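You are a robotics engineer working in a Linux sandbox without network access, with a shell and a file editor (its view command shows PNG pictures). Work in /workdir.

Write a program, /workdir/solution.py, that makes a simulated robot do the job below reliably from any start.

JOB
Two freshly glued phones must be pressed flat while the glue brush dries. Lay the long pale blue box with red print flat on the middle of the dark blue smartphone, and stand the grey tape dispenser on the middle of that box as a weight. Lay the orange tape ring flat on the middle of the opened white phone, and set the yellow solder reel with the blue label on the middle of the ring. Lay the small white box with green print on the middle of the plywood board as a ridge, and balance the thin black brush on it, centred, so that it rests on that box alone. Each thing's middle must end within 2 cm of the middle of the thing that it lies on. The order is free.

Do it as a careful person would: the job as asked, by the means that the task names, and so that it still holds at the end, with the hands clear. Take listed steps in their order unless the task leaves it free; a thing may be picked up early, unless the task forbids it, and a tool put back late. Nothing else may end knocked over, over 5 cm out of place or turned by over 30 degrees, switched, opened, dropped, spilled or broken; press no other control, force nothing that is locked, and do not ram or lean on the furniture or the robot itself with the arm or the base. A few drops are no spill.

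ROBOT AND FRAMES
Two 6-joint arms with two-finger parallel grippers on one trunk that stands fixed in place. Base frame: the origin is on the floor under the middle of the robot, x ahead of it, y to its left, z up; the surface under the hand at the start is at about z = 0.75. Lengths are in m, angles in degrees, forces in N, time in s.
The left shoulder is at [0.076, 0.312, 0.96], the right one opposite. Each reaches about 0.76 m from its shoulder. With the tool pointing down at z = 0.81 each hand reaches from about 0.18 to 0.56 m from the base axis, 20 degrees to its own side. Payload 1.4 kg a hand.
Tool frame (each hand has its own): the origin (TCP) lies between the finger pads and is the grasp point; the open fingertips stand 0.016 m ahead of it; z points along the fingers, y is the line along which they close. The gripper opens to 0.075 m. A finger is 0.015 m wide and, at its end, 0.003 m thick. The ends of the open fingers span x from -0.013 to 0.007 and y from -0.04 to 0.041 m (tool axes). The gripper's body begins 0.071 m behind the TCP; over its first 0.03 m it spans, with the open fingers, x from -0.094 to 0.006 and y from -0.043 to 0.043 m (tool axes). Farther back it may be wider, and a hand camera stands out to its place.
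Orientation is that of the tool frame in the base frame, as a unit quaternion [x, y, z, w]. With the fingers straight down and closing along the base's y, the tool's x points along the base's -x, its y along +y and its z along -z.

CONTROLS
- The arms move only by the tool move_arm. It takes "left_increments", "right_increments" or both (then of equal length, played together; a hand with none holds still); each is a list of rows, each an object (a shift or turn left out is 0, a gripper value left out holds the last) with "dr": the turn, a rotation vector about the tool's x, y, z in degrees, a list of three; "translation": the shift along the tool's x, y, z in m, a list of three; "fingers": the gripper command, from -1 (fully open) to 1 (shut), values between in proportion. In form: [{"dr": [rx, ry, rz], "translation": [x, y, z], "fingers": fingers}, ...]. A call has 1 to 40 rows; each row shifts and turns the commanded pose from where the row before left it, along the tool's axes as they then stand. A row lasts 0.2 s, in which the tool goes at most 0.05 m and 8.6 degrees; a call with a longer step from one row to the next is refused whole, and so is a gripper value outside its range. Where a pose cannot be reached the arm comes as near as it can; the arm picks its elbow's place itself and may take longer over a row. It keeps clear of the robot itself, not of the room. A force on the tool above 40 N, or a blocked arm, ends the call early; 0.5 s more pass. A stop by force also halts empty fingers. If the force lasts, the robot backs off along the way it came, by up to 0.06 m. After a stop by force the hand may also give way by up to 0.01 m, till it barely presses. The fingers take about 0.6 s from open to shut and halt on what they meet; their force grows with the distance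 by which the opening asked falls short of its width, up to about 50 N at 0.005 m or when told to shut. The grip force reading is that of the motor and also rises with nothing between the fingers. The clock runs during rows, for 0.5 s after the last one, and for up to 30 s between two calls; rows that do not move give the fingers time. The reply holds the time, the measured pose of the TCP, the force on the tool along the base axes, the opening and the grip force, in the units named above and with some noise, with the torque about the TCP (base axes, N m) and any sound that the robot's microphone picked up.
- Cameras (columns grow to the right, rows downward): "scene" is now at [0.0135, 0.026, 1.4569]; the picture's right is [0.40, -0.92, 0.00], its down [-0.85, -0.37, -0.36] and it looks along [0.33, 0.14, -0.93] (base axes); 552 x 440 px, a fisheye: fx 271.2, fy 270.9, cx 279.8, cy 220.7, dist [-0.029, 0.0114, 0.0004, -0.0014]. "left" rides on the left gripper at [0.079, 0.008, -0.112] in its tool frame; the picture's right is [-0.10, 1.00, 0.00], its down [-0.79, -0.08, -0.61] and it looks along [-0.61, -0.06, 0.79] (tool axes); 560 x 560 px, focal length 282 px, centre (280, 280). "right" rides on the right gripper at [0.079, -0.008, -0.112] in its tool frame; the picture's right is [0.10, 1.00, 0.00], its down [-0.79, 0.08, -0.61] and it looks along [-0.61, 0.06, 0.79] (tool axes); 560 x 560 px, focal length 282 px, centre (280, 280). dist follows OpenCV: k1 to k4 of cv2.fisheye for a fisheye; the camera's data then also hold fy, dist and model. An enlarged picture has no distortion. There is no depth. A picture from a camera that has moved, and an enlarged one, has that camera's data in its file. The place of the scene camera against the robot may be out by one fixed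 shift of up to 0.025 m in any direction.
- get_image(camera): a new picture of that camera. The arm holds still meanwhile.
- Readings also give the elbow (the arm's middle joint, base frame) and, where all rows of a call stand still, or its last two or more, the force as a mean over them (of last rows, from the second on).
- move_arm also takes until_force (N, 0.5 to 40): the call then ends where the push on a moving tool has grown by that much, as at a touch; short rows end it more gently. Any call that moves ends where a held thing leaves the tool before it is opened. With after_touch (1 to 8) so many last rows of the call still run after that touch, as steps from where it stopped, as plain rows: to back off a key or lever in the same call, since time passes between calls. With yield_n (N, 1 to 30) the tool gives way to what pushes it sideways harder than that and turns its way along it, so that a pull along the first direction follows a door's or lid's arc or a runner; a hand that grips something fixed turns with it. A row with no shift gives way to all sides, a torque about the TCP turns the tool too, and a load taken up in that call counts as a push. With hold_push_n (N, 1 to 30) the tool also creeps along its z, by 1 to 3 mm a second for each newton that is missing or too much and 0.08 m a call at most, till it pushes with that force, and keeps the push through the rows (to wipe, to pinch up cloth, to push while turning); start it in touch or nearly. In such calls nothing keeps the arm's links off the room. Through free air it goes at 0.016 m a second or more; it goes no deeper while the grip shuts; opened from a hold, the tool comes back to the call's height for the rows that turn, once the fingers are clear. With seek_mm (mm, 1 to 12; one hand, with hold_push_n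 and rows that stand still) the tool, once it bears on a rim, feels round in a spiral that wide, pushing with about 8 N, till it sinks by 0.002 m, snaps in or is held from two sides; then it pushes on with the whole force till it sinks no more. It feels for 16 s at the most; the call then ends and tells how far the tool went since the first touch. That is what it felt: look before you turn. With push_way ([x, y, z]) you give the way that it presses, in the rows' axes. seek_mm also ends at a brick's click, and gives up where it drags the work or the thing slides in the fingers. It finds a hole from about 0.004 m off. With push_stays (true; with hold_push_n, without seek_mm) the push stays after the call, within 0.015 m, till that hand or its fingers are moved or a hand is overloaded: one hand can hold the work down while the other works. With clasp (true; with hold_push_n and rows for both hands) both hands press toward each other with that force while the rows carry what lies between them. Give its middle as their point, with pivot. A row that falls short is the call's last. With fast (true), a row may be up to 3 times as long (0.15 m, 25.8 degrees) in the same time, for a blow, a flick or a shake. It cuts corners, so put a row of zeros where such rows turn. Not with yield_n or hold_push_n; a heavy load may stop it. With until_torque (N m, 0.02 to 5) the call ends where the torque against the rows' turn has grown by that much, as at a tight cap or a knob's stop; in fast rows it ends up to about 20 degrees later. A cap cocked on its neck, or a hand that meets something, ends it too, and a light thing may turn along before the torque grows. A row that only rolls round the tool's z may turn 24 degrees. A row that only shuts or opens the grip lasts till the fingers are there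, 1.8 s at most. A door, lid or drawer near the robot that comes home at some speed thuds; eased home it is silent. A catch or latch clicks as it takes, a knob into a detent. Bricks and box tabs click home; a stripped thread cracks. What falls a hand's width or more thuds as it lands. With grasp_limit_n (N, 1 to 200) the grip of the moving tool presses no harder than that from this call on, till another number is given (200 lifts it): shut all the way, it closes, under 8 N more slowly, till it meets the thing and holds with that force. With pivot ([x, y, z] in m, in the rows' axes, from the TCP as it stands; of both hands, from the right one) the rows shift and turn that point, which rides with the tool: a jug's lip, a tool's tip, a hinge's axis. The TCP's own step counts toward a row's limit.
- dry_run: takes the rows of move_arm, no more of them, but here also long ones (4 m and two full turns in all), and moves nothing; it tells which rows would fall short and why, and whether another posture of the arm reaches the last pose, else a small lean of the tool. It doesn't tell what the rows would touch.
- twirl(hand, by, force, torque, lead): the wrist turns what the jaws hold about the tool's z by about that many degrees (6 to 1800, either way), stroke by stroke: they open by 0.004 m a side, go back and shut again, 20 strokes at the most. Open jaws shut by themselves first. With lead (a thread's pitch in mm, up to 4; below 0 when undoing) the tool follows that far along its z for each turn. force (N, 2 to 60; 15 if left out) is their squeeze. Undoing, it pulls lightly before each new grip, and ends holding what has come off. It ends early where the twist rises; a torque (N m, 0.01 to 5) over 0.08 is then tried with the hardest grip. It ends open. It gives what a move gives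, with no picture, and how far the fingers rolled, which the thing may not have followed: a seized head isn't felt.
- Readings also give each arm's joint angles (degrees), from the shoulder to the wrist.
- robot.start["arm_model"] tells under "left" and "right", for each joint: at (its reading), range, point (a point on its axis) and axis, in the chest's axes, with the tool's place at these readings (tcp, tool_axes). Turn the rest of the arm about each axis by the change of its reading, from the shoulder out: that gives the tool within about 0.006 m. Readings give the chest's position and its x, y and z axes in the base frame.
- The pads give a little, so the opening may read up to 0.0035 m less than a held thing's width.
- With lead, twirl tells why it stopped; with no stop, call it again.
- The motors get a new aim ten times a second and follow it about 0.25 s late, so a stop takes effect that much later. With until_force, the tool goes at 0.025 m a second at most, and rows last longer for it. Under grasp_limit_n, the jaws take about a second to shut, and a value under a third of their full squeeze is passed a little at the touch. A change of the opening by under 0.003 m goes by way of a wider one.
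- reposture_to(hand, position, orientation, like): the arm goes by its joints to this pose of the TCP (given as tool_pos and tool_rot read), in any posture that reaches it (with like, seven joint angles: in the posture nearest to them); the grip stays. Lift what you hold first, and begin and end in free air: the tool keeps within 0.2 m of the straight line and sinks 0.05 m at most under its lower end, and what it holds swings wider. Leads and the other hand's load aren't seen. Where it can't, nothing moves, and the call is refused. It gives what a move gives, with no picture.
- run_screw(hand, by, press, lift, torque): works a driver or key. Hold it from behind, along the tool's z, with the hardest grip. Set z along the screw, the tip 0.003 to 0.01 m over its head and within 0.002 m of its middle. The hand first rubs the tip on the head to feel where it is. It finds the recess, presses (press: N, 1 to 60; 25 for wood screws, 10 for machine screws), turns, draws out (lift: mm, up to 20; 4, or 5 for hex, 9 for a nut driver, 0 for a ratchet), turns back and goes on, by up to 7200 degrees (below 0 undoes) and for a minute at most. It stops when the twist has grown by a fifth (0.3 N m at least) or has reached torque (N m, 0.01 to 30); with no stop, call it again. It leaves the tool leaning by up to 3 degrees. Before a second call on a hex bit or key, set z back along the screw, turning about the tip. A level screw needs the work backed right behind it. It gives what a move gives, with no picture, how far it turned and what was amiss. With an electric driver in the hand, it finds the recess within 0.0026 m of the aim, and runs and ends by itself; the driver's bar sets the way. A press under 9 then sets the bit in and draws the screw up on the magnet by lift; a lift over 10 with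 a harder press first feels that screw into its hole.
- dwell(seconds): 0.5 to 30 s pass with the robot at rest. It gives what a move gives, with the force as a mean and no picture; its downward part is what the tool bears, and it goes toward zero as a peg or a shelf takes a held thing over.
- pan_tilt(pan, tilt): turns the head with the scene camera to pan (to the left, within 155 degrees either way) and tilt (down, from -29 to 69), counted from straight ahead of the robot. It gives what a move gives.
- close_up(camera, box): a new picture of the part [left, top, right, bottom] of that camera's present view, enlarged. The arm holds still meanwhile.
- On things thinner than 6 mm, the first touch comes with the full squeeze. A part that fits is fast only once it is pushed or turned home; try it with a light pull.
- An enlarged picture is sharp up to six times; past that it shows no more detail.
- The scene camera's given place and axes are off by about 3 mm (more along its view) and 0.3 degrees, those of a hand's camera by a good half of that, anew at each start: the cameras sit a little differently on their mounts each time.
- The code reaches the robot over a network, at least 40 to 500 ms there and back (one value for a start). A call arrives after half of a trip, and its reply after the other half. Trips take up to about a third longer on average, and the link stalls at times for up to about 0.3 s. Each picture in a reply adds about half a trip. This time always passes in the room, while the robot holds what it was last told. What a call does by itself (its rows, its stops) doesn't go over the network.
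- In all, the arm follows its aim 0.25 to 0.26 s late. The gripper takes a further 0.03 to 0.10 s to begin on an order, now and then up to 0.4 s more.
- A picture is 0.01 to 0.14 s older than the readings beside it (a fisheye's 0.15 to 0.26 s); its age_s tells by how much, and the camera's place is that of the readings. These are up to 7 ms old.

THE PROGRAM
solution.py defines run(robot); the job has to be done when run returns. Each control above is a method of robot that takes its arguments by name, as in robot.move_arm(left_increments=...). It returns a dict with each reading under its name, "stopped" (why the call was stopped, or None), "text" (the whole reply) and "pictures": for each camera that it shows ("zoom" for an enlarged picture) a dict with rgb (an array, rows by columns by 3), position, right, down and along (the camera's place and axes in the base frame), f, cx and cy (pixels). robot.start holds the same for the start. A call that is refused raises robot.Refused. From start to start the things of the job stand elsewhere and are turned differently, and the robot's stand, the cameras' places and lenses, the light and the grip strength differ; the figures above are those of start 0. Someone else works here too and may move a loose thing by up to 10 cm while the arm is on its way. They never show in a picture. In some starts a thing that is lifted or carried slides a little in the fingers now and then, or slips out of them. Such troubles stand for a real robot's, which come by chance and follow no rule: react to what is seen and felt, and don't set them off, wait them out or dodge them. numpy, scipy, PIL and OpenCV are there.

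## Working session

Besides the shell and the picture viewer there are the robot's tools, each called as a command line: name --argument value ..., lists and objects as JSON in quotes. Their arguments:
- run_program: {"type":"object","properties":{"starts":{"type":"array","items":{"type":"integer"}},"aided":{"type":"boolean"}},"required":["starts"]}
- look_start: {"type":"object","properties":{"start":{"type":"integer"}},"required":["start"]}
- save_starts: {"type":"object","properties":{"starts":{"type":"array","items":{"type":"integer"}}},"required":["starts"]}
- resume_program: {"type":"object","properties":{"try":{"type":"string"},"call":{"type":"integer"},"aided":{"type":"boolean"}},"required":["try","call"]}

Start 0 reads:
time: 0.0
left_tool_pos: [0.2569, 0.4731, 0.984]
left_tool_rot: [-0.002, 1.0, 0.005, 0.001]
left_ft_force: [0.4, -0.3, 0.0]
left_moment: [0.01, -0.01, 0.01]
left_grip_width: 0.075
left_finger_force: 0.1
left_joint angles: [-35.5, 4.9, 0.0, 98.5, 76.1, 90.4, -35.2]
left_elbow: [0.0963, 0.3249, 1.225]
right_tool_pos: [0.322, -0.0897, 0.9645]
right_tool_rot: [-0.001, 1.0, 0.0, 0.003]
right_ft_force: [-0.4, 0.1, -0.3]
right_moment: [-0.02, -0.03, 0.0]
right_grip_width: 0.075
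right_finger_force: 0.0
right_joint angles: [34.6, 21.6, 0.0, 82.2, 75.8, 90.2, 34.5]
right_elbow: [0.1563, -0.2343, 1.2062]
chest position: [-0.0, -0.0002, 0.96]
chest axes: [[1.0, 0.0, 0.0], [0.0, 1.0, 0.0], [0.0, 0.0, 1.0]]
head pan, tilt: [23.6, 68.8]
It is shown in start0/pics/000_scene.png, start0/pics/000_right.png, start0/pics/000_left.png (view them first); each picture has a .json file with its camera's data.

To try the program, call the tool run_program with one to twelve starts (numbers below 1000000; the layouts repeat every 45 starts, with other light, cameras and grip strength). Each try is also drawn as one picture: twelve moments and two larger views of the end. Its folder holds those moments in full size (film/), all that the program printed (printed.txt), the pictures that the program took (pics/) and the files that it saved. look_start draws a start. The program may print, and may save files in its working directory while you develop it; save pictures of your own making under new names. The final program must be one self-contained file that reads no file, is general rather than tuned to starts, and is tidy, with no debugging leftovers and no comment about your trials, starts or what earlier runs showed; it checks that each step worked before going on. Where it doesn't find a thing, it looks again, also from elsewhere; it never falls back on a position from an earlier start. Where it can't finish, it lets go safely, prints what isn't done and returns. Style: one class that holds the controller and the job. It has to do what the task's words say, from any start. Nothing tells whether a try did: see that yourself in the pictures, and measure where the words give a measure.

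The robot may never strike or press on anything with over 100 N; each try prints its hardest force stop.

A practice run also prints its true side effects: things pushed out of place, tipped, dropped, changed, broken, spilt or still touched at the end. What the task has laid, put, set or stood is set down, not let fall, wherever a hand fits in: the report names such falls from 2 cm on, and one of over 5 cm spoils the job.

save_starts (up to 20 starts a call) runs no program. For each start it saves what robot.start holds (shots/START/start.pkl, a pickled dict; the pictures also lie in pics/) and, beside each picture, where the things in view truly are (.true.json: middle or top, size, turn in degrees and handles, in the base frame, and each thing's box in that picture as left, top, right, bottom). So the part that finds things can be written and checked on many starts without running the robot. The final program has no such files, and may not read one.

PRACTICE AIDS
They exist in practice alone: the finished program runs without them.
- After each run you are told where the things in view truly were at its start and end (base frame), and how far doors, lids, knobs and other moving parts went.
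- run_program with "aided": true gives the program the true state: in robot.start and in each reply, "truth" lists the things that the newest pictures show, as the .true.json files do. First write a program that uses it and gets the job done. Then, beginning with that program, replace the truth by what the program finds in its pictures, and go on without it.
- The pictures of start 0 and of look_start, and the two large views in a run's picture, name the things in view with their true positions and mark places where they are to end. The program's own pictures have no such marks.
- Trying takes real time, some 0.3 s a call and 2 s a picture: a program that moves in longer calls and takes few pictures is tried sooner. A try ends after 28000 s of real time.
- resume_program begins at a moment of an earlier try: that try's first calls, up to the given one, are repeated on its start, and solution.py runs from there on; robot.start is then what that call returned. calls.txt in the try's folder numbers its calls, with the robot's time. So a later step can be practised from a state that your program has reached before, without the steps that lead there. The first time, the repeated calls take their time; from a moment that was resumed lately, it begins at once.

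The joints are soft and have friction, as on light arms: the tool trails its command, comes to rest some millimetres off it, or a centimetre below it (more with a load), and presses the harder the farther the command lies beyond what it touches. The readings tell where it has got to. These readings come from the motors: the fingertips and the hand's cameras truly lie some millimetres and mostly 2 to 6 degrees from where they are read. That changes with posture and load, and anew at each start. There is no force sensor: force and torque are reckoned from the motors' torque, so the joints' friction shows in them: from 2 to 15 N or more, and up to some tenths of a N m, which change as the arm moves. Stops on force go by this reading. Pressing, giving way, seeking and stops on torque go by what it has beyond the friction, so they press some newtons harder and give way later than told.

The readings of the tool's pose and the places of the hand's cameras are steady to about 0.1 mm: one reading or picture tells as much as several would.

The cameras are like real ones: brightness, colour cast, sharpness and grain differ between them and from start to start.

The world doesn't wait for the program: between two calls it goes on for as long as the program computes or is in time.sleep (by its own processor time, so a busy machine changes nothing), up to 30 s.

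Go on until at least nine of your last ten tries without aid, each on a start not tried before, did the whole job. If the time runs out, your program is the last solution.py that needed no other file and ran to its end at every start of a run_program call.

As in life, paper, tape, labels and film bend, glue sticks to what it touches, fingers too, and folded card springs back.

```bash
cd /workdir; ls -laR . | head -50; cat start0/pics/*.json; nproc; free -g; python3 -c "import cv2, scipy, numpy; print(cv2.__version__, scipy.__version__, numpy.__version__)"; pip list 2>/dev/null
```

```text
.:
total 16
drwxr-xr-x  4 agent agent 4096 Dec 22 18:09 .
drwxr-xr-x 22 root  root  4096 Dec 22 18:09 ..
drwxr-xr-x  2 agent agent 4096 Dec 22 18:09 pics
drwxr-xr-x  3 agent agent 4096 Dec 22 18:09 start0

./pics:
total 8
drwxr-xr-x 2 agent agent 4096 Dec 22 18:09 .
drwxr-xr-x 4 agent agent 4096 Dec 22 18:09 ..

./start0:
total 12
drwxr-xr-x 3 agent agent 4096 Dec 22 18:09 .
drwxr-xr-x 4 agent agent 4096 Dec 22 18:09 ..
drwxr-xr-x 2 agent agent 4096 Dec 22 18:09 pics

./start0/pics:
total 1308
drwxr-xr-x 2 agent agent   4096 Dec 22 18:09 .
drwxr-xr-x 3 agent agent   4096 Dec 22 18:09 ..
-rw-r--r-- 1 agent agent    192 Jan  1  1970 000_left.json
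-rw-r--r-- 1 agent agent 429426 Jan  1  1970 000_left.png
-rw-r--r-- 1 agent agent    199 Jan  1  1970 000_right.json
-rw-r--r-- 1 agent agent 514883 Jan  1  1970 000_right.png
-rw-r--r-- 1 agent agent    270 Jan  1  1970 000_scene.json
-rw-r--r-- 1 agent agent 371920 Jan  1  1970 000_scene.png
{"position": [0.1768, 0.4795, 1.0963], "right": [0.0934, 0.9956, 0.01], "down": [0.7869, -0.08, 0.612], "along": [0.61, -0.0494, -0.7908], "f": 281.7, "cx": 280.0, "cy": 280.0, "age_s": 0.092}{"position": [0.2417, -0.0984, 1.0766], "right": [-0.0991, 0.995, -0.0005], "down": [0.7824, 0.0783, 0.6178], "along": [0.6149, 0.0608, -0.7863], "f": 281.7, "cx": 280.0, "cy": 280.0, "age_s": 0.091}{"position": [0.0135, 0.026, 1.4569], "right": [0.4003, -0.9164, 0.0], "down": [-0.8541, -0.373, -0.3624], "along": [0.3321, 0.145, -0.932], "f": 271.2, "cx": 279.8, "cy": 220.7, "fy": 270.9, "dist": [-0.029, 0.0114, 0.0004, -0.0014], "model": "fisheye", "age_s": 0.189}2
               total        used        free      shared  buff/cache   available
Mem:               3           0           3           0           0           3
Swap:              0           0           0
4.12.0 1.16.1 2.3.5
```

View /workdir/start0/pics/000_scene.png

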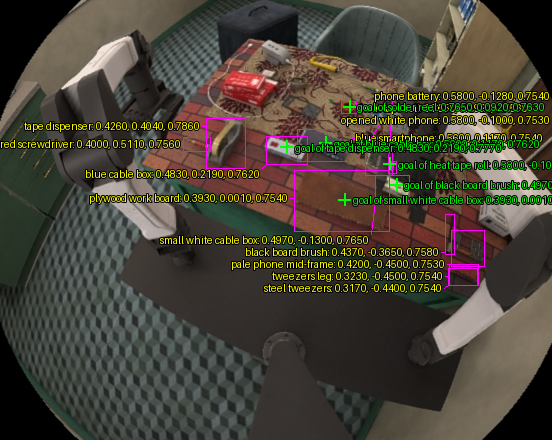

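View /workdir/start0/pics/000_right.png

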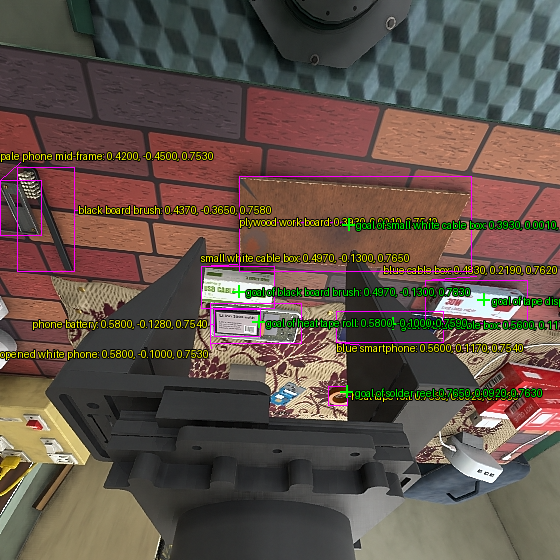

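View /workdir/start0/pics/000_left.png

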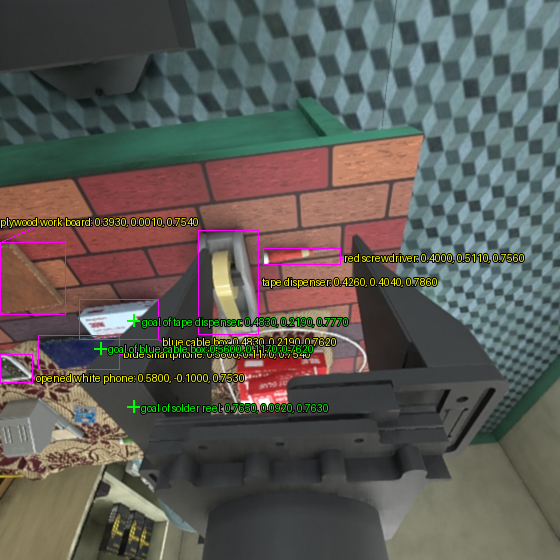

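save_starts --starts '[0,1,2,3,4,5,6,7,8,9,10,11,12,13,14,15,16,17,18,19]'

```text
shots/0: start.pkl, pics/000_scene.true.json, pics/000_right.true.json, pics/000_left.true.json
shots/1: start.pkl, pics/000_scene.true.json, pics/000_right.true.json, pics/000_left.true.json
shots/2: start.pkl, pics/000_scene.true.json, pics/000_right.true.json, pics/000_left.true.json
shots/3: start.pkl, pics/000_scene.true.json, pics/000_right.true.json, pics/000_left.true.json
shots/4: start.pkl, pics/000_scene.true.json, pics/000_right.true.json, pics/000_left.true.json
shots/5: start.pkl, pics/000_scene.true.json, pics/000_right.true.json, pics/000_left.true.json
shots/6: start.pkl, pics/000_scene.true.json, pics/000_right.true.json, pics/000_left.true.json
shots/7: start.pkl, pics/000_scene.true.json, pics/000_right.true.json, pics/000_left.true.json
shots/8: start.pkl, pics/000_scene.true.json, pics/000_right.true.json, pics/000_left.true.json
shots/9: start.pkl, pics/000_scene.true.json, pics/000_right.true.json, pics/000_left.true.json
shots/10: start.pkl, pics/000_scene.true.json, pics/000_right.true.json, pics/000_left.true.json
shots/11: start.pkl, pics/000_scene.true.json, pics/000_right.true.json, pics/000_left.true.json
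shots/12: start.pkl, pics/000_scene.true.json, pics/000_right.true.json, pics/000_left.true.json
shots/13: start.pkl, pics/000_scene.true.json, pics/000_right.true.json, pics/000_left.true.json
shots/14: start.pkl, pics/000_scene.true.json, pics/000_right.true.json, pics/000_left.true.json
shots/15: start.pkl, pics/000_scene.true.json, pics/000_right.true.json, pics/000_left.true.json
shots/16: start.pkl, pics/000_scene.true.json, pics/000_right.true.json, pics/000_left.true.json
shots/17: start.pkl, pics/000_scene.true.json, pics/000_right.true.json, pics/000_left.true.json
shots/18: start.pkl, pics/000_scene.true.json, pics/000_right.true.json, pics/000_left.true.json
shots/19: start.pkl, pics/000_scene.true.json, pics/000_right.true.json, pics/000_left.true.json
```

look_start --start 1

```text
time: 0.0
left_tool_pos: [0.2526, 0.4753, 1.0047]
left_tool_rot: [-0.003, 1.0, 0.005, -0.002]
left_ft_force: [0.2, 0.1, 0.4]
left_moment: [0.01, 0.02, -0.01]
left_grip_width: 0.075
left_finger_force: 0.1
left_joint angles: [-36.3, 4.9, 0.0, 93.9, 81.0, 90.6, -35.8]
left_elbow: [0.0911, 0.3255, 1.2232]
right_tool_pos: [0.3039, -0.14, 1.0003]
right_tool_rot: [-0.002, 1.0, -0.001, 0.003]
right_ft_force: [-0.1, -0.5, -0.1]
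right_moment: [0.01, 0.01, 0.0]
right_grip_width: 0.075
right_finger_force: 0.1
right_joint angles: [29.2, 12.5, 0.0, 86.0, 81.2, 90.2, 29.1]
right_elbow: [0.1255, -0.2607, 1.2171]
chest position: [0.0, -0.0, 0.9602]
chest axes: [[1.0, 0.0, 0.0], [0.0, 1.0, 0.0], [0.0, 0.0, 1.0]]
head pan, tilt: [34.4, 68.8]
pictures: runs/002_start1/pics/000_scene.png, runs/002_start1/pics/000_right.png, runs/002_start1/pics/000_left.png
```

save_starts --starts '[20,21,22,23,24,25,26,27,28,29,30,31,32,33,34,35,36,37,38,39]'

```text
shots/20: start.pkl, pics/000_scene.true.json, pics/000_right.true.json, pics/000_left.true.json
shots/21: start.pkl, pics/000_scene.true.json, pics/000_right.true.json, pics/000_left.true.json
shots/22: start.pkl, pics/000_scene.true.json, pics/000_right.true.json, pics/000_left.true.json
shots/23: start.pkl, pics/000_scene.true.json, pics/000_right.true.json, pics/000_left.true.json
shots/24: start.pkl, pics/000_scene.true.json, pics/000_right.true.json, pics/000_left.true.json
shots/25: start.pkl, pics/000_scene.true.json, pics/000_right.true.json, pics/000_left.true.json
shots/26: start.pkl, pics/000_scene.true.json, pics/000_right.true.json, pics/000_left.true.json
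shots/27: start.pkl, pics/000_scene.true.json, pics/000_right.true.json, pics/000_left.true.json
shots/28: start.pkl, pics/000_scene.true.json, pics/000_right.true.json, pics/000_left.true.json
shots/29: start.pkl, pics/000_scene.true.json, pics/000_right.true.json, pics/000_left.true.json
shots/30: start.pkl, pics/000_scene.true.json, pics/000_right.true.json, pics/000_left.true.json
shots/31: start.pkl, pics/000_scene.true.json, pics/000_right.true.json, pics/000_left.true.json
shots/32: start.pkl, pics/000_scene.true.json, pics/000_right.true.json, pics/000_left.true.json
shots/33: start.pkl, pics/000_scene.true.json, pics/000_right.true.json, pics/000_left.true.json
shots/34: start.pkl, pics/000_scene.true.json, pics/000_right.true.json, pics/000_left.true.json
shots/35: start.pkl, pics/000_scene.true.json, pics/000_right.true.json, pics/000_left.true.json
shots/36: start.pkl, pics/000_scene.true.json, pics/000_right.true.json, pics/000_left.true.json
shots/37: start.pkl, pics/000_scene.true.json, pics/000_right.true.json, pics/000_left.true.json
shots/38: start.pkl, pics/000_scene.true.json, pics/000_right.true.json, pics/000_left.true.json
shots/39: start.pkl, pics/000_scene.true.json, pics/000_right.true.json, pics/000_left.true.json
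```

```bash
cd /workdir; ls -R shots/0; for c in scene right left; do echo $c; cat shots/0/pics/000_$c.true.json; echo; done; python3 -c "
import pickle
d=pickle.load(open('shots/0/start.pkl','rb'))
for k,v in d.items():
    if k!='pictures': print(k,':',v)
for k,v in d['pictures'].items():
    print(k,{a:(b if a!='rgb' else b.shape) for a,b in v.items()})
"
```

```text
shots/0:
pics
start.pkl

shots/0/pics:
000_left.json
000_left.png
000_left.true.json
000_right.json
000_right.png
000_right.true.json
000_scene.json
000_scene.png
000_scene.true.json
scene
{"time_s": 0.0, "things": [{"name": "blue cable box", "centre": [0.483, 0.219, 0.762], "size": [0.12, 0.05, 0.024], "yaw": 90.0, "tilt": 0, "foot_top_z": [0.75, 0.774], "box": [266, 136, 307, 164]}, {"name": "blue smartphone", "centre": [0.56, 0.117, 0.754], "size": [0.076, 0.009, 0.158], "yaw": 180.0, "tilt": 90, "foot_top_z": [0.75, 0.759], "box": [297, 129, 351, 161]}, {"name": "tape dispenser", "centre": [0.426, 0.404, 0.786], "size": [0.15, 0.058, 0.072], "yaw": -180.0, "tilt": 0, "foot_top_z": [0.75, 0.822], "box": [206, 118, 245, 168]}, {"name": "heat tape roll", "centre": [0.765, 0.092, 0.756], "size": [0.052, 0.052, 0.012], "yaw": 174.0, "tilt": 0, "foot_top_z": [0.75, 0.762], "box": [341, 101, 356, 113]}, {"name": "opened white phone", "centre": [0.58, -0.1, 0.753], "size": [0.142, 0.072, 0.007], "yaw": 90.0, "tilt": 0, "foot_top_z": [0.75, 0.757], "box": [365, 148, 392, 175]}, {"name": "small white cable box", "centre": [0.497, -0.13, 0.765], "size": [0.1, 0.04, 0.03], "yaw": 90.0, "tilt": 0, "foot_top_z": [0.75, 0.78], "box": [375, 175, 409, 200]}, {"name": "plywood work board", "centre": [0.393, 0.001, 0.754], "size": [0.266, 0.108, 0.009], "yaw": 93.0, "tilt": 0, "foot_top_z": [0.75, 0.759], "box": [294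, 170, 389, 231]}, {"name": "black board brush", "centre": [0.437, -0.365, 0.758], "size": [0.14, 0.012, 0.016], "yaw": 180.0, "tilt": 0, "foot_top_z": [0.75, 0.766], "box": [445, 214, 454, 254]}, {"name": "red screwdriver", "centre": [0.4, 0.511, 0.756], "size": [0.112, 0.016, 0.016], "yaw": 90.0, "tilt": 2, "foot_top_z": [0.746, 0.766], "box": [183, 137, 210, 151]}, {"name": "phone battery", "centre": [0.58, -0.128, 0.754], "size": [0.072, 0.052, 0.004], "yaw": 91.0, "tilt": 0, "foot_top_z": [0.752, 0.756], "box": [388, 161, 396, 173]}, {"name": "tweezers leg", "centre": [0.323, -0.45, 0.754], "moves": "turns", "axis": [0.0, 0.0, 1.0], "pivot": [0.32, -0.5, 0.75], "now": -0.0, "shut_open": [0.0, 5.0], "box": [449, 264, 478, 285]}, {"name": "steel tweezers", "centre": [0.317, -0.44, 0.754], "size": [0.12, 0.006, 0.009], "yaw": 90.0, "tilt": 0, "foot_top_z": [0.75, 0.759], "box": [448, 268, 477, 285]}, {"name": "pale phone mid-frame", "centre": [0.42, -0.45, 0.753], "size": [0.132, 0.066, 0.006], "yaw": 90.0, "tilt": 0, "foot_top_z": [0.75, 0.755], "box": [451, 230, 484, 266]}]}
right
{"time_s": 0.0, "things": [{"name": "blue cable box", "centre": [0.483, 0.219, 0.762], "size": [0.12, 0.05, 0.024], "yaw": 90.0, "tilt": 0, "foot_top_z": [0.75, 0.774], "box": [425, 280, 527, 323]}, {"name": "blue smartphone", "centre": [0.56, 0.117, 0.754], "size": [0.076, 0.009, 0.158], "yaw": 180.0, "tilt": 90, "foot_top_z": [0.75, 0.759], "box": [336, 311, 443, 342]}, {"name": "tape dispenser", "centre": [0.426, 0.404, 0.786], "size": [0.15, 0.058, 0.072], "yaw": -180.0, "tilt": 0, "foot_top_z": [0.75, 0.822]}, {"name": "heat tape roll", "centre": [0.765, 0.092, 0.756], "size": [0.052, 0.052, 0.012], "yaw": 174.0, "tilt": 0, "foot_top_z": [0.75, 0.762], "box": [328, 386, 347, 405]}, {"name":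 "opened white phone", "centre": [0.58, -0.1, 0.753], "size": [0.142, 0.072, 0.007], "yaw": 90.0, "tilt": 0, "foot_top_z": [0.75, 0.757], "box": [210, 303, 301, 343]}, {"name": "small white cable box", "centre": [0.497, -0.13, 0.765], "size": [0.1, 0.04, 0.03], "yaw": 90.0, "tilt": 0, "foot_top_z": [0.75, 0.78], "box": [201, 266, 274, 308]}, {"name": "plywood work board", "centre": [0.393, 0.001, 0.754], "size": [0.266, 0.108, 0.009], "yaw": 93.0, "tilt": 0, "foot_top_z": [0.75, 0.759], "box": [239, 176, 471, 271]}, {"name": "black board brush", "centre": [0.437, -0.365, 0.758], "size": [0.14, 0.012, 0.016], "yaw": 180.0, "tilt": 0, "foot_top_z": [0.75, 0.766], "box": [17, 167, 74, 271]}, {"name": "red screwdriver", "centre": [0.4, 0.511, 0.756], "size": [0.112, 0.016, 0.016], "yaw": 90.0, "tilt": 2, "foot_top_z": [0.746, 0.766]}, {"name": "phone battery", "centre": [0.58, -0.128, 0.754], "size": [0.072, 0.052, 0.004], "yaw": 91.0, "tilt": 0, "foot_top_z": [0.752, 0.756], "box": [214, 309, 260, 336]}, {"name": "tweezers leg", "centre": [0.323, -0.45, 0.754], "moves": "turns", "axis": [0.0, 0.0, 1.0], "pivot": [0.32, -0.5, 0.75], "now": -0.0, "shut_open": [0.0, 5.0]}, {"name": "steel tweezers", "centre": [0.317, -0.44, 0.754], "size": [0.12, 0.006, 0.009], "yaw": 90.0, "tilt": 0, "foot_top_z": [0.75, 0.759]}, {"name": "pale phone mid-frame", "centre": [0.42, -0.45, 0.753], "size": [0.132, 0.066, 0.006], "yaw": 90.0, "tilt": 0, "foot_top_z": [0.75, 0.755], "box": [0, 180, 41, 235]}]}
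left
{"time_s": 0.0, "things": [{"name": "blue cable box", "centre": [0.483, 0.219, 0.762], "size": [0.12, 0.05, 0.024], "yaw": 90.0, "tilt": 0, "foot_top_z": [0.75, 0.774], "box": [79, 299, 158, 339]}, {"name": "blue smartphone", "centre": [0.56, 0.117, 0.754], "size": [0.076, 0.009, 0.158], "yaw": 180.0, "tilt": 90, "foot_top_z": [0.75, 0.759], "box": [38, 335, 119, 369]}, {"name": "tape dispenser", "centre": [0.426, 0.404, 0.786], "size": [0.15, 0.058, 0.072], "yaw": -180.0, "tilt": 0, "foot_top_z": [0.75, 0.822], "box": [198, 230, 258, 334]}, {"name": "heat tape roll", "centre": [0.765, 0.092, 0.756], "size": [0.052, 0.052, 0.012], "yaw": 174.0, "tilt": 0, "foot_top_z": [0.75, 0.762]}, {"name": "opened white phone", "centre": [0.58, -0.1, 0.753], "size": [0.142, 0.072, 0.007], "yaw": 90.0, "tilt": 0, "foot_top_z": [0.75, 0.757], "box": [0, 354, 32, 382]}, {"name": "small white cable box", "centre": [0.497, -0.13, 0.765], "size": [0.1, 0.04, 0.03], "yaw": 90.0, "tilt": 0, "foot_top_z": [0.75, 0.78]}, {"name": "plywood work board", "centre": [0.393, 0.001, 0.754], "size": [0.266, 0.108, 0.009], "yaw": 93.0, "tilt": 0, "foot_top_z": [0.75, 0.759], "box": [0, 242, 65, 314]}, {"name": "black board brush", "centre": [0.437, -0.365, 0.758], "size": [0.14, 0.012, 0.016], "yaw": 180.0, "tilt": 0, "foot_top_z": [0.75, 0.766]}, {"name": "red screwdriver", "centre": [0.4, 0.511, 0.756], "size": [0.112, 0.016, 0.016], "yaw": 90.0, "tilt": 2, "foot_top_z": [0.746, 0.766], "box": [263, 248, 340, 264]}, {"name": "phone battery", "centre": [0.58, -0.128, 0.754], "size": [0.072, 0.052, 0.004], "yaw": 91.0, "tilt": 0, "foot_top_z": [0.752, 0.756]}, {"name": "tweezers leg", "centre": [0.323, -0.45, 0.754], "moves": "turns", "axis": [0.0, 0.0, 1.0], "pivot": [0.32, -0.5, 0.75], "now": -0.0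, "shut_open": [0.0, 5.0]}, {"name": "steel tweezers", "centre": [0.317, -0.44, 0.754], "size": [0.12, 0.006, 0.009], "yaw": 90.0, "tilt": 0, "foot_top_z": [0.75, 0.759]}, {"name": "pale phone mid-frame", "centre": [0.42, -0.45, 0.753], "size": [0.132, 0.066, 0.006], "yaw": 90.0, "tilt": 0, "foot_top_z": [0.75, 0.755]}]}
stopped : None
text : time: 0.0
left_tool_pos: [0.2569, 0.4731, 0.984]
left_tool_rot: [-0.002, 1.0, 0.005, 0.001]
left_ft_force: [0.4, -0.3, 0.0]
left_moment: [0.01, -0.01, 0.01]
left_grip_width: 0.075
left_finger_force: 0.1
left_joint angles: [-35.5, 4.9, 0.0, 98.5, 76.1, 90.4, -35.2]
left_elbow: [0.0963, 0.3249, 1.225]
right_tool_pos: [0.322, -0.0897, 0.9645]
right_tool_rot: [-0.001, 1.0, 0.0, 0.003]
right_ft_force: [-0.4, 0.1, -0.3]
right_moment: [-0.02, -0.03, 0.0]
right_grip_width: 0.075
right_finger_force: 0.0
right_joint angles: [34.6, 21.6, 0.0, 82.2, 75.8, 90.2, 34.5]
right_elbow: [0.1563, -0.2343, 1.2062]
chest position: [-0.0, -0.0002, 0.96]
chest axes: [[1.0, 0.0, 0.0], [0.0, 1.0, 0.0], [0.0, 0.0, 1.0]]
head pan, tilt: [23.6, 68.8]
time : 0.0
left_tool_pos : [0.2569, 0.4731, 0.984]
left_tool_rot : [-0.002, 1.0, 0.005, 0.001]
left_ft_force : [0.4, -0.3, 0.0]
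left_moment : [0.01, -0.01, 0.01]
left_grip_width : 0.075
left_finger_force : 0.1
left_joint angles : [-35.5, 4.9, 0.0, 98.5, 76.1, 90.4, -35.2]
left_elbow : [0.0963, 0.3249, 1.225]
right_tool_pos : [0.322, -0.0897, 0.9645]
right_tool_rot : [-0.001, 1.0, 0.0, 0.003]
right_ft_force : [-0.4, 0.1, -0.3]
right_moment : [-0.02, -0.03, 0.0]
right_grip_width : 0.075
right_finger_force : 0.0
right_joint angles : [34.6, 21.6, 0.0, 82.2, 75.8, 90.2, 34.5]
right_elbow : [0.1563, -0.2343, 1.2062]
chest position : [-0.0, -0.0002, 0.96]
chest axes : [[1.0, 0.0, 0.0], [0.0, 1.0, 0.0], [0.0, 0.0, 1.0]]
head pan, tilt : [23.6, 68.8]
arm_model : {'left': {'at': [-35.49, 4.94, 0.0, 98.55, 76.11, 90.44, -35.25], 'range': [[-148.0, 173.0], [-88.0, 118.0], [0.0, 0.0], [2.0, 175.0], [-88.0, 88.0], [2.0, 178.0], [-118.0, 118.0]], 'point': [[0.06, 0.3, -0.0409], [0.0763, 0.3116, 0.0], [0.0763, 0.3116, 0.0], [0.0948, 0.3248, 0.263], [0.3002, 0.4712, 0.2642], [0.3327, 0.4945, 0.1905], [0.3006, 0.4719, 0.1549]], 'axis': [[0.0, 0.0, -1.0], [-0.5806, 0.8142, 0.0], [0.0, 0.0, 0.0], [-0.5806, 0.8142, 0.0], [-0.5806, 0.8142, 0.0], [0.8142, 0.5806, 0.0071], [-0.0014, -0.0104, 0.9999]], 'slides': [False, False, False, False, False, False, False], 'tcp': [0.2568, 0.4731, 0.0239], 'tool_axes': [[-1.0, -0.0042, -0.0014], [-0.0043, 0.9999, 0.0104], [0.0014, 0.0104, -0.9999]]}, 'right': {'at': [34.58, 21.64, 0.0, 82.15, 75.83, 90.24, 34.47], 'range': [[-148.0, 173.0], [-88.0, 118.0], [0.0, 0.0], [2.0, 175.0], [-88.0, 88.0], [2.0, 178.0], [-118.0, 118.0]], 'point': [[0.06, -0.3, -0.0409], [0.0765, -0.2886, 0.0], [0.0765, -0.2886, 0.0], [0.1566, -0.2334, 0.2454], [0.3643, -0.0902, 0.2453], [0.3972, -0.0675, 0.1715], [0.365, -0.09, 0.136]], 'axis': [[0.0, 0.0, 1.0], [-0.5676, 0.8233, 0.0], [0.0, 0.0, 0.0], [-0.5676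, 0.8233, 0.0], [-0.5676, 0.8233, 0.0], [-0.8233, -0.5675, -0.0066], [0.0078, 0.0004, -1.0]], 'slides': [False, False, False, False, False, False, False], 'tcp': [0.322, -0.09, 0.0046], 'tool_axes': [[-1.0, -0.002, -0.0078], [-0.002, 1.0, 0.0003], [0.0078, 0.0004, -1.0]]}}
scene {'position': array([0.0135, 0.026 , 1.4569]), 'right': array([ 0.4003, -0.9164,  0.    ]), 'down': array([-0.8541, -0.373 , -0.3624]), 'along': array([ 0.3321,  0.145 , -0.932 ]), 'f': 271.2, 'cx': 279.8, 'cy': 220.7, 'fy': 270.9, 'dist': array([-0.029 ,  0.0114,  0.0004, -0.0014]), 'model': 'fisheye', 'age_s': 0.189, 'rgb': (440, 552, 3)}
right {'position': array([ 0.2417, -0.0984,  1.0766]), 'right': array([-9.91e-02,  9.95e-01, -5.00e-04]), 'down': array([0.7824, 0.0783, 0.6178]), 'along': array([ 0.6149,  0.0608, -0.7863]), 'f': 281.7, 'cx': 280.0, 'cy': 280.0, 'age_s': 0.091, 'rgb': (560, 560, 3)}
left {'position': array([0.1768, 0.4795, 1.0963]), 'right': array([0.0934, 0.9956, 0.01  ]), 'down': array([ 0.7869, -0.08  ,  0.612 ]), 'along': array([ 0.61  , -0.0494, -0.7908]), 'f': 281.7, 'cx': 280.0, 'cy': 280.0, 'age_s': 0.092, 'rgb': (560, 560, 3)}
```

save_starts --starts '[40,41,42,43,44,45,46,47,48,49]'

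```text
shots/40: start.pkl, pics/000_scene.true.json, pics/000_right.true.json, pics/000_left.true.json
shots/41: start.pkl, pics/000_scene.true.json, pics/000_right.true.json, pics/000_left.true.json
shots/42: start.pkl, pics/000_scene.true.json, pics/000_right.true.json, pics/000_left.true.json
shots/43: start.pkl, pics/000_scene.true.json, pics/000_right.true.json, pics/000_left.true.json
shots/44: start.pkl, pics/000_scene.true.json, pics/000_right.true.json, pics/000_left.true.json
shots/45: start.pkl, pics/000_scene.true.json, pics/000_right.true.json, pics/000_left.true.json
shots/46: start.pkl, pics/000_scene.true.json, pics/000_right.true.json, pics/000_left.true.json
shots/47: start.pkl, pics/000_scene.true.json, pics/000_right.true.json, pics/000_left.true.json
shots/48: start.pkl, pics/000_scene.true.json, pics/000_right.true.json, pics/000_left.true.json
shots/49: start.pkl, pics/000_scene.true.json, pics/000_right.true.json, pics/000_left.true.json
```

```bash
cd /workdir; mkdir -p dev; cat > dev/tab.py <<'E'
import json,pickle,glob,os
import numpy as np
names={}
S=sorted(int(os.path.basename(p)) for p in glob.glob('shots/*'))
for s in S:
    d=pickle.load(open(f'shots/{s}/start.pkl','rb'))
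    T={}
    for c in ['scene','left','right']:
        for t in json.load(open(f'shots/{s}/pics/000_{c}.true.json'))['things']:
            T[t['name']]=t
    for n,t in T.items(): names.setdefault(n,[]).append((s,t))
for n,l in names.items():
    print(n,len(l),set(tuple(t.get('size',())) for s,t in l))
    c=np.array([t['centre'] for s,t in l]); print('   ',c.min(0),c.max(0))
E
python3 dev/tab.py
```

```text
blue cable box 50 {(0.12, 0.05, 0.024)}
    [0.266 0.076 0.762] [0.483 0.391 0.762]
blue smartphone 50 {(0.076, 0.009, 0.158)}
    [0.51  0.067 0.754] [0.61  0.168 0.754]
tape dispenser 50 {(0.15, 0.058, 0.072)}
    [0.354 0.218 0.786] [0.582 0.464 0.792]
heat tape roll 50 {(0.052, 0.052, 0.012)}
    [ 0.598 -0.101  0.756] [0.765 0.182 0.756]
opened white phone 50 {(0.142, 0.072, 0.007)}
    [ 0.53  -0.15   0.753] [ 0.63  -0.05   0.753]
small white cable box 50 {(0.1, 0.04, 0.03)}
    [ 0.272 -0.362  0.765] [ 0.56  -0.088  0.765]
plywood work board 50 {(0.266, 0.108, 0.009)}
    [ 0.284 -0.117  0.754] [0.5   0.094 0.754]
black board brush 50 {(0.14, 0.012, 0.016)}
    [ 0.285 -0.412  0.758] [ 0.542 -0.205  0.758]
red screwdriver 44 {(0.112, 0.016, 0.016)}
    [0.35  0.461 0.756] [0.45  0.561 0.756]
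phone battery 50 {(0.072, 0.052, 0.004)}
    [ 0.53  -0.178  0.754] [ 0.63  -0.078  0.754]
tweezers leg 42 {()}
    [ 0.273 -0.5    0.754] [ 0.373 -0.4    0.754]
steel tweezers 43 {(0.12, 0.006, 0.009)}
    [ 0.267 -0.49   0.754] [ 0.367 -0.39   0.754]
pale phone mid-frame 40 {(0.132, 0.066, 0.006)}
    [ 0.37  -0.5    0.753] [ 0.47  -0.4    0.753]
solder reel 48 {(0.052, 0.082, 0.026)}
    [ 0.58  -0.281  0.763] [ 0.68  -0.181  0.763]
dark phone mid-frame 24 {(0.132, 0.066, 0.006)}
    [0.64  0.195 0.753] [0.74  0.295 0.753]
red glue box 12 {(0.13, 0.075, 0.036)}
    [0.625 0.41  0.81 ] [0.675 0.51  0.81 ]
small green sensor board 3 {(0.016, 0.022, 0.001)}
    [0.72 0.11 0.75] [0.72 0.21 0.75]
iron stand 12 {(0.068, 0.178, 0.085)}
    [ 0.733 -0.153  0.792] [ 0.783 -0.053  0.792]
steel parts dish 12 {(0.066, 0.064, 0.014)}
    [ 0.692 -0.312  0.757] [ 0.692 -0.212  0.757]
blue main board 2 {(0.044, 0.084, 0.003)}
    [ 0.735 -0.07   0.751] [0.735 0.03  0.751]
red tool kit box 6 {(0.17, 0.12, 0.042)}
    [0.64  0.402 0.771] [0.69  0.502 0.771]
white usb cable 1 {()}
    [0.724 0.44  0.754] [0.724 0.44  0.754]
flux tin 1 {(0.063, 0.063, 0.021)}
    [0.751 0.252 0.767] [0.751 0.252 0.767]
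white adaptor box 1 {(0.13, 0.075, 0.06)}
    [ 0.515 -0.5    0.78 ] [ 0.515 -0.5    0.78 ]
```

```bash
cd /workdir; cat > dev/tab2.py <<'E'
import json,pickle,glob,os
import numpy as np
S=sorted(int(os.path.basename(p)) for p in glob.glob('shots/*'))
N=['blue cable box','blue smartphone','tape dispenser','heat tape roll','solder reel','opened white phone','small white cable box','plywood work board','black board brush']
print(N)
for s in S:
    d=pickle.load(open(f'shots/{s}/start.pkl','rb'))
    T={}
    for c in ['scene','left','right']:
        for t in json.load(open(f'shots/{s}/pics/000_{c}.true.json'))['things']:
            T[t['name']]=t
    print('%2d'%s,' | '.join(('%3d %4d %4d'%(T[n]['centre'][0]*1000,T[n]['centre'][1]*1000,T[n]['yaw'])+('*' if T[n]['tilt'] not in (0,90) else '')) if n in T else '     -       ' for n in N), d['head pan, tilt'][0])
E
python3 dev/tab2.py
python3 - <<'E'
from PIL import Image
ims=[Image.open(f'/workdir/shots/{s}/pics/000_scene.png') for s in range(1,7)]
W=Image.new('RGB',(552*3,880))
for i,im in enumerate(ims): W.paste(im,((i%3)*552,(i//3)*440))
W.save('/workdir/dev/m.png')
E
```

```text
['blue cable box', 'blue smartphone', 'tape dispenser', 'heat tape roll', 'solder reel', 'opened white phone', 'small white cable box', 'plywood work board', 'black board brush']
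 0 483  219   90 | 560  117  180 | 426  404 -180 | 765   92  174 |      -        | 580 -100   90 | 497 -130   90 | 393    1   93 | 437 -365  180 23.6
 1 436  276   90 | 560  117  180 | 399  404 -180 | 649  -92  -88 | 630 -231   90 | 580 -100   90 | 440  -97   90 | 358   34   -4 | 478 -290  180 34.4
 2 341  103   90 | 560   67  180 | 400  314 -180 | 663  -25  145 | 630 -281   90 | 580 -150   90 | 339 -362   90 | 323 -117 -102 | 437 -293  180 17.7
 3 414  269   90 | 560  168 -180 | 453  371 -180 | 649   35  -77 | 630 -181   90 | 580  -50   90 | 367 -154   90 | 371  -11   -5 | 400 -265 -180 3.6
 4 420  248   90 | 510  168 -180 | 374  380 -180 | 615  140 -126 | 580 -181   90 | 530  -50   90 | 453 -186   90 | 311   53  -12 | 376 -298 -180 -17.2
 5 365  283   90 | 560  117  180 | 418  408 -180 | 658  115  114 | 630 -231   90 | 580 -100   90 | 337 -241   90 | 399   14 -115 | 424 -351  180 11.1
 6 403  230   90 | 510   67  180 | 405  348 -180 | 730   34    0 | 580 -281   90 | 530 -150   90 | 275 -233   90 | 385  -89   84 | 442 -368  180 -13.8
 7 344  158   90 | 560  117  180 | 472  245 -180 | 673   97   94 | 630 -231   90 | 580 -100   90 | 480 -179   90 | 327  -70  -88 | 521 -319  180 26.1
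 8 445  163   90 | 610   67  180 | 568  360 -180* | 715   72  156 | 680 -281   90 | 630 -150   90 | 457 -269   90 | 408  -64  -83 | 542 -400  180 12.7
 9 389  235   90 | 560  117  180 | 539  253 -180 | 667   83  123 | 630 -231   90 | 580 -100   90 | 355 -128   90 | 450    0   90 | 368 -237  180 0.6
10 337  275   90 | 560  117  180 | 471  311 -180 | 652   82   15 | 630 -231   90 | 580 -100   90 | 328 -250   90 | 427   20   98 | 496 -205  180 -3.3
11 425  273   90 | 510  167  180 | 405  452 -180 | 616   83  -38 | 580 -181   90 | 530  -50   90 | 372 -142   90 | 315   94  172 | 389 -255  180 -0.1
12 411  391   90 | 560  167  180 | 571  361  180* | 658   96 -147 | 630 -181   90 | 580  -50   90 | 412 -159   90 | 450   50   90 | 412 -289  180 21.5
13 276  129   90 | 510   67  180 | 416  292  180* | 610  -23  -47 | 580 -281   90 | 530 -150   90 | 447 -275   90 | 316  -68  -28 | 482 -387  180 6.6
14 432  174   90 | 510  117  180 | 354  321 -180 | 617   59  -14 | 580 -231   90 | 530 -100   90 | 402 -109   90 | 284  -88   95 | 475 -317  180 7.9
15 345  257   90 | 510  167  180 | 465  298 -180 | 607  146  -75 | 580 -181   90 | 530  -50   90 | 298 -120   90 | 400   50   90 | 295 -208  180 -24.5
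16 266  284   90 | 510  168 -180 | 473  444  180* | 731  112   76 | 580 -181   90 | 530  -50   90 | 272 -172   90 | 300   54  130 | 327 -288 -180 -4.2
17 318  295   90 | 560  167  180 | 457  436 -180 | 669  155  126 | 630 -181   90 | 580  -50   90 | 367 -246   90 | 388  -11  166 | 507 -252  180 11.9
18 480  162   90 | 560   67  180 | 459  304 -180 | 644   13   70 |      -        | 580 -150   90 | 461 -246   90 | 450  -50   90 | 328 -408 -180 20.4
19 409  143   90 | 510  117  180 | 369  378 -180 | 616  126   73 | 580 -231   90 | 530 -100   90 | 398 -121   90 | 287   -9  -86 | 285 -268  180 13.4
20 286  214   90 | 510   67  180 | 457  285 -180 | 621   69   33 | 580 -281   90 | 530 -150   90 | 298 -202   90 | 400  -50   90 | 408 -341  180 -7.0
21 456  278   90 | 560  117  180 | 452  392 -180 | 674  116  -94 | 630 -231   90 | 580 -100   90 | 408 -195   90 | 383  -63    1 | 476 -349  180 13.9
22 301  273   90 | 560  168 -180 | 432  460 -180 | 668   93  -95 | 630 -181   90 | 580  -50   90 | 486 -185   90 | 349   52 -128 | 426 -289 -180 7.4
23 349  158   90 | 510   67  180 | 509  218 -180 | 599   23  156 | 580 -281   90 | 530 -150   90 | 281 -281   90 | 400  -50   90 | 378 -409  180 -35.4
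24 429  218   90 | 610  117  180 | 459  340 -180 | 702   80 -152 | 680 -231   90 | 630 -100   90 | 399 -282   90 | 398  -28   84 | 503 -304  180 -11.7
25 480  204   90 | 610   67  180 | 505  325 -180 | 705   73  -12 | 680 -281   90 | 630 -150   90 | 382 -269   90 | 500  -50   90 | 460 -343  180 -1.4
26 471  265   90 | 560  168 -180 | 481  370 -180 | 647  146  173 | 630 -181   90 | 580  -50   90 | 465 -121   90 | 363   67 -153 | 532 -274 -180 23.7
27 355  225   90 | 510  117  180 | 500  272 -180 | 598  136  175 | 580 -231   90 | 530 -100   90 | 460 -261   90 | 400    0   90 | 338 -338  180 3.0
28 329  148   90 | 510   67  180 | 478  352 -180* | 604  -19 -107 | 580 -281   90 | 530 -150   90 | 355 -289   90 | 321  -80 -142 | 435 -376  180 -2.4
29 325  221   90 | 560  117  180 | 447  410 -180 | 653   74   95 | 630 -231   90 | 580 -100   90 | 353 -119   90 | 450    0   90 | 356 -318  180 1.6
30 369  361   90 | 560  167  180 | 447  451  180 | 676  182 -175 | 630 -181   90 | 580  -50   90 | 341  -88   90 | 450   50   90 | 487 -221  180 25.9
31 345  256   90 | 510  167  180 | 513  299 -180 | 606   74 -116 | 580 -181   90 | 530  -50   90 | 313 -176   90 | 400   50   90 | 367 -254  180 -3.0
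32 298  188   90 | 510   68 -180 | 448  290 -180 | 703   58  107 | 580 -281   90 | 530 -150   90 | 408 -218   90 | 317  -38  -10 | 313 -365 -180 -32.2
33 418  255   90 | 560  168 -180 | 457  464 -180 | 656  140   80 | 630 -181   90 | 580  -50   90 | 479 -119   90 | 323   38  -91 | 495 -248 -180 -11.4
34 327  257   90 | 510   68 -180 | 451  281 -180 | 703   13  -84 | 580 -281   90 | 530 -150   90 | 336 -248   90 | 356    5  -72 | 450 -407 -180 23.3
35 330  261   90 | 510  167  180 | 483  368  180 | 735  113  -21 | 580 -181   90 | 530  -50   90 | 348 -185   90 | 312    8  -18 | 365 -315  180 26.2
36 436  234   90 | 560   67  180 | 562  229 -180 | 663   34 -163 | 630 -281   90 | 580 -150   90 | 394 -297   90 | 332  -11   86 | 489 -402  180 -9.8
37 372  250   90 | 560  117  180 | 406  363 -180 | 666   80 -106 | 630 -231   90 | 580 -100   90 | 313 -214   90 | 450    0   90 | 338 -296  180 25.2
38 450  262   90 | 610   67  180 | 562  296 -179* | 700   84  170 | 680 -281   90 | 630 -150   90 | 461 -295   90 | 500  -50   90 | 429 -412  180 8.3
39 402  286   90 | 610  117  180 | 582  332  180* | 716   49   82 | 680 -231   90 | 630 -100   90 | 560 -227   90 | 430   31  -91 | 478 -304  180 -14.9
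40 401   76   90 | 610   67  180 | 531  296  180* | 700 -101  176 | 680 -281   90 | 630 -150   90 | 488 -248   90 | 500  -50   90 | 474 -349  180 22.8
41 380  227   90 | 610  168 -180 | 557  327 -180 | 697  -22   -7 | 680 -181   90 | 630  -50   90 | 487 -199   90 | 500   50   90 | 456 -277 -180 13.2
42 275  235   90 | 510  167  180 | 453  385 -180 | 615  144   69 | 580 -181   90 | 530  -50   90 | 429 -174   90 | 400   50   90 | 479 -300  180 15.8
43 328  158   90 | 510   67  180 | 381  313 -180 | 613   -7 -160 | 580 -281   90 | 530 -150   90 | 391 -268   90 | 364  -70   86 | 345 -360  180 -8.6
44 355  220   90 | 510  117  180 | 408  376  180 | 730   52   93 | 580 -231   90 | 530 -100   90 | 289 -236   90 | 352   -9 -102 | 335 -336  180 18.6
45 483  219   90 | 560  117  180 | 426  404 -180 | 765   92  174 | 630 -231   90 | 580 -100   90 | 497 -130   90 | 393    1   93 | 437 -365  180 -6.5
46 436  276   90 | 560  117  180 | 399  404 -180 | 649  -92  -88 | 630 -231   90 | 580 -100   90 | 440  -97   90 | 358   34   -4 | 478 -290  180 14.3
47 341  103   90 | 560   68 -180 | 400  314 -180 | 663  -25  145 | 630 -281   90 | 580 -150   90 | 339 -362   90 | 323 -117 -102 | 437 -293 -180 2.0
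48 414  269   90 | 560  167  180 | 453  371 -180 | 649   35  -77 | 630 -181   90 | 580  -50   90 | 367 -154   90 | 371  -11   -6 | 400 -265  180 12.4
49 420  248   90 | 510  167  180 | 374  380 -180 | 615  140 -126 | 580 -181   90 | 530  -50   90 | 453 -186   90 | 311   53  -13 | 376 -298  180 -21.2
```

View /workdir/dev/m.png

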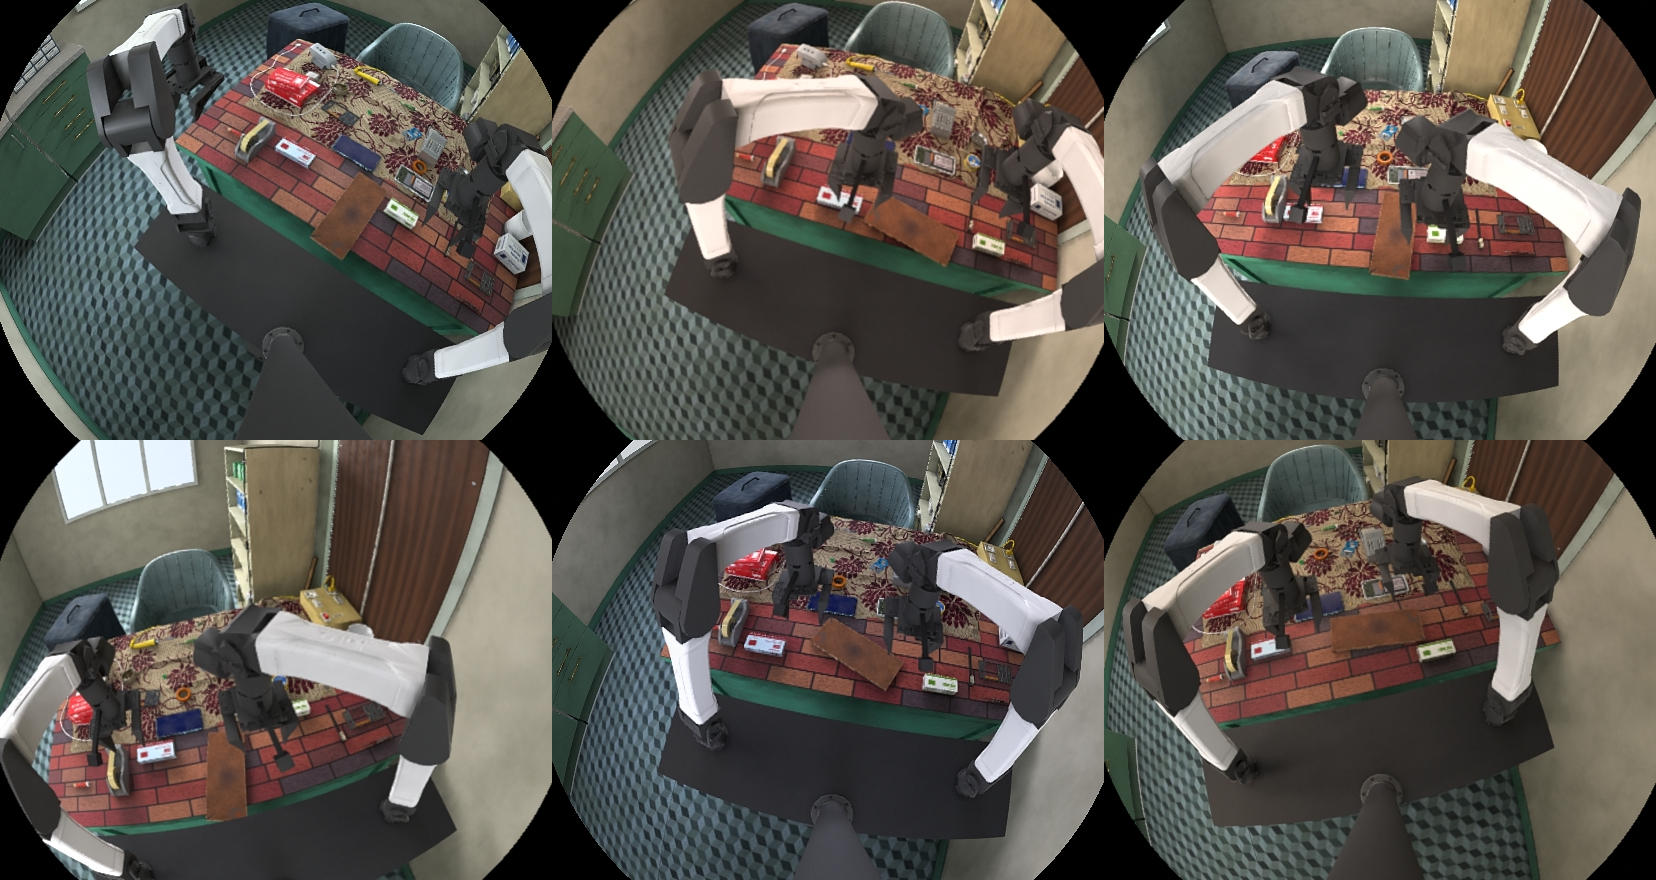

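```bash
cd /workdir; cat > solution.py <<'E'
import numpy as np, pickle, time
from scipy.spatial.transform import Rotation as Rot

def run(robot):
    log=[]
    def rec(tag,r):
        log.append((tag,r)); print('==',tag, list(r['pictures'].keys()) if 'pictures' in r else None); print(r['text'][:1500]); return r
    r=rec('start',robot.start)
    print(r.keys())
    r=rec('L',robot.reposture_to(hand='left',position=[0.2,0.55,1.0],orientation=[0,1,0,0]))
    r=rec('R',robot.reposture_to(hand='right',position=[0.2,-0.55,1.0],orientation=[0,1,0,0]))
    r=rec('pt',robot.pan_tilt(pan=0,tilt=55))
    r=rec('im',robot.get_image(camera='scene'))
    for box in ([130,130,430,330],[130,160,230,260],[220,150,320,250],[300,150,400,250],[220,220,320,320],[300,220,400,320]):
        r=rec('zoom',robot.close_up(camera='scene',box=box))
    r=rec('mv',robot.move_arm(left_increments=[{'translation':[-0.04,-0.04,0]}]*4))
    r=rec('mv0',robot.move_arm(left_increments=[{'translation':[0,0,0]}]*2))
    r=rec('mv0',robot.move_arm(left_increments=[{'translation':[0,0,0]}]*2))
    r=rec('dry',robot.dry_run(left_increments=[{'translation':[-0.4,0,0]}]))
    r=rec('zoom',robot.close_up(camera='left',box=[140,140,420,420]))
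    r=rec('dwell',robot.dwell(seconds=0.5))
    pickle.dump(log,open('log.pkl','wb'))
E
```

```text
(no output)
```

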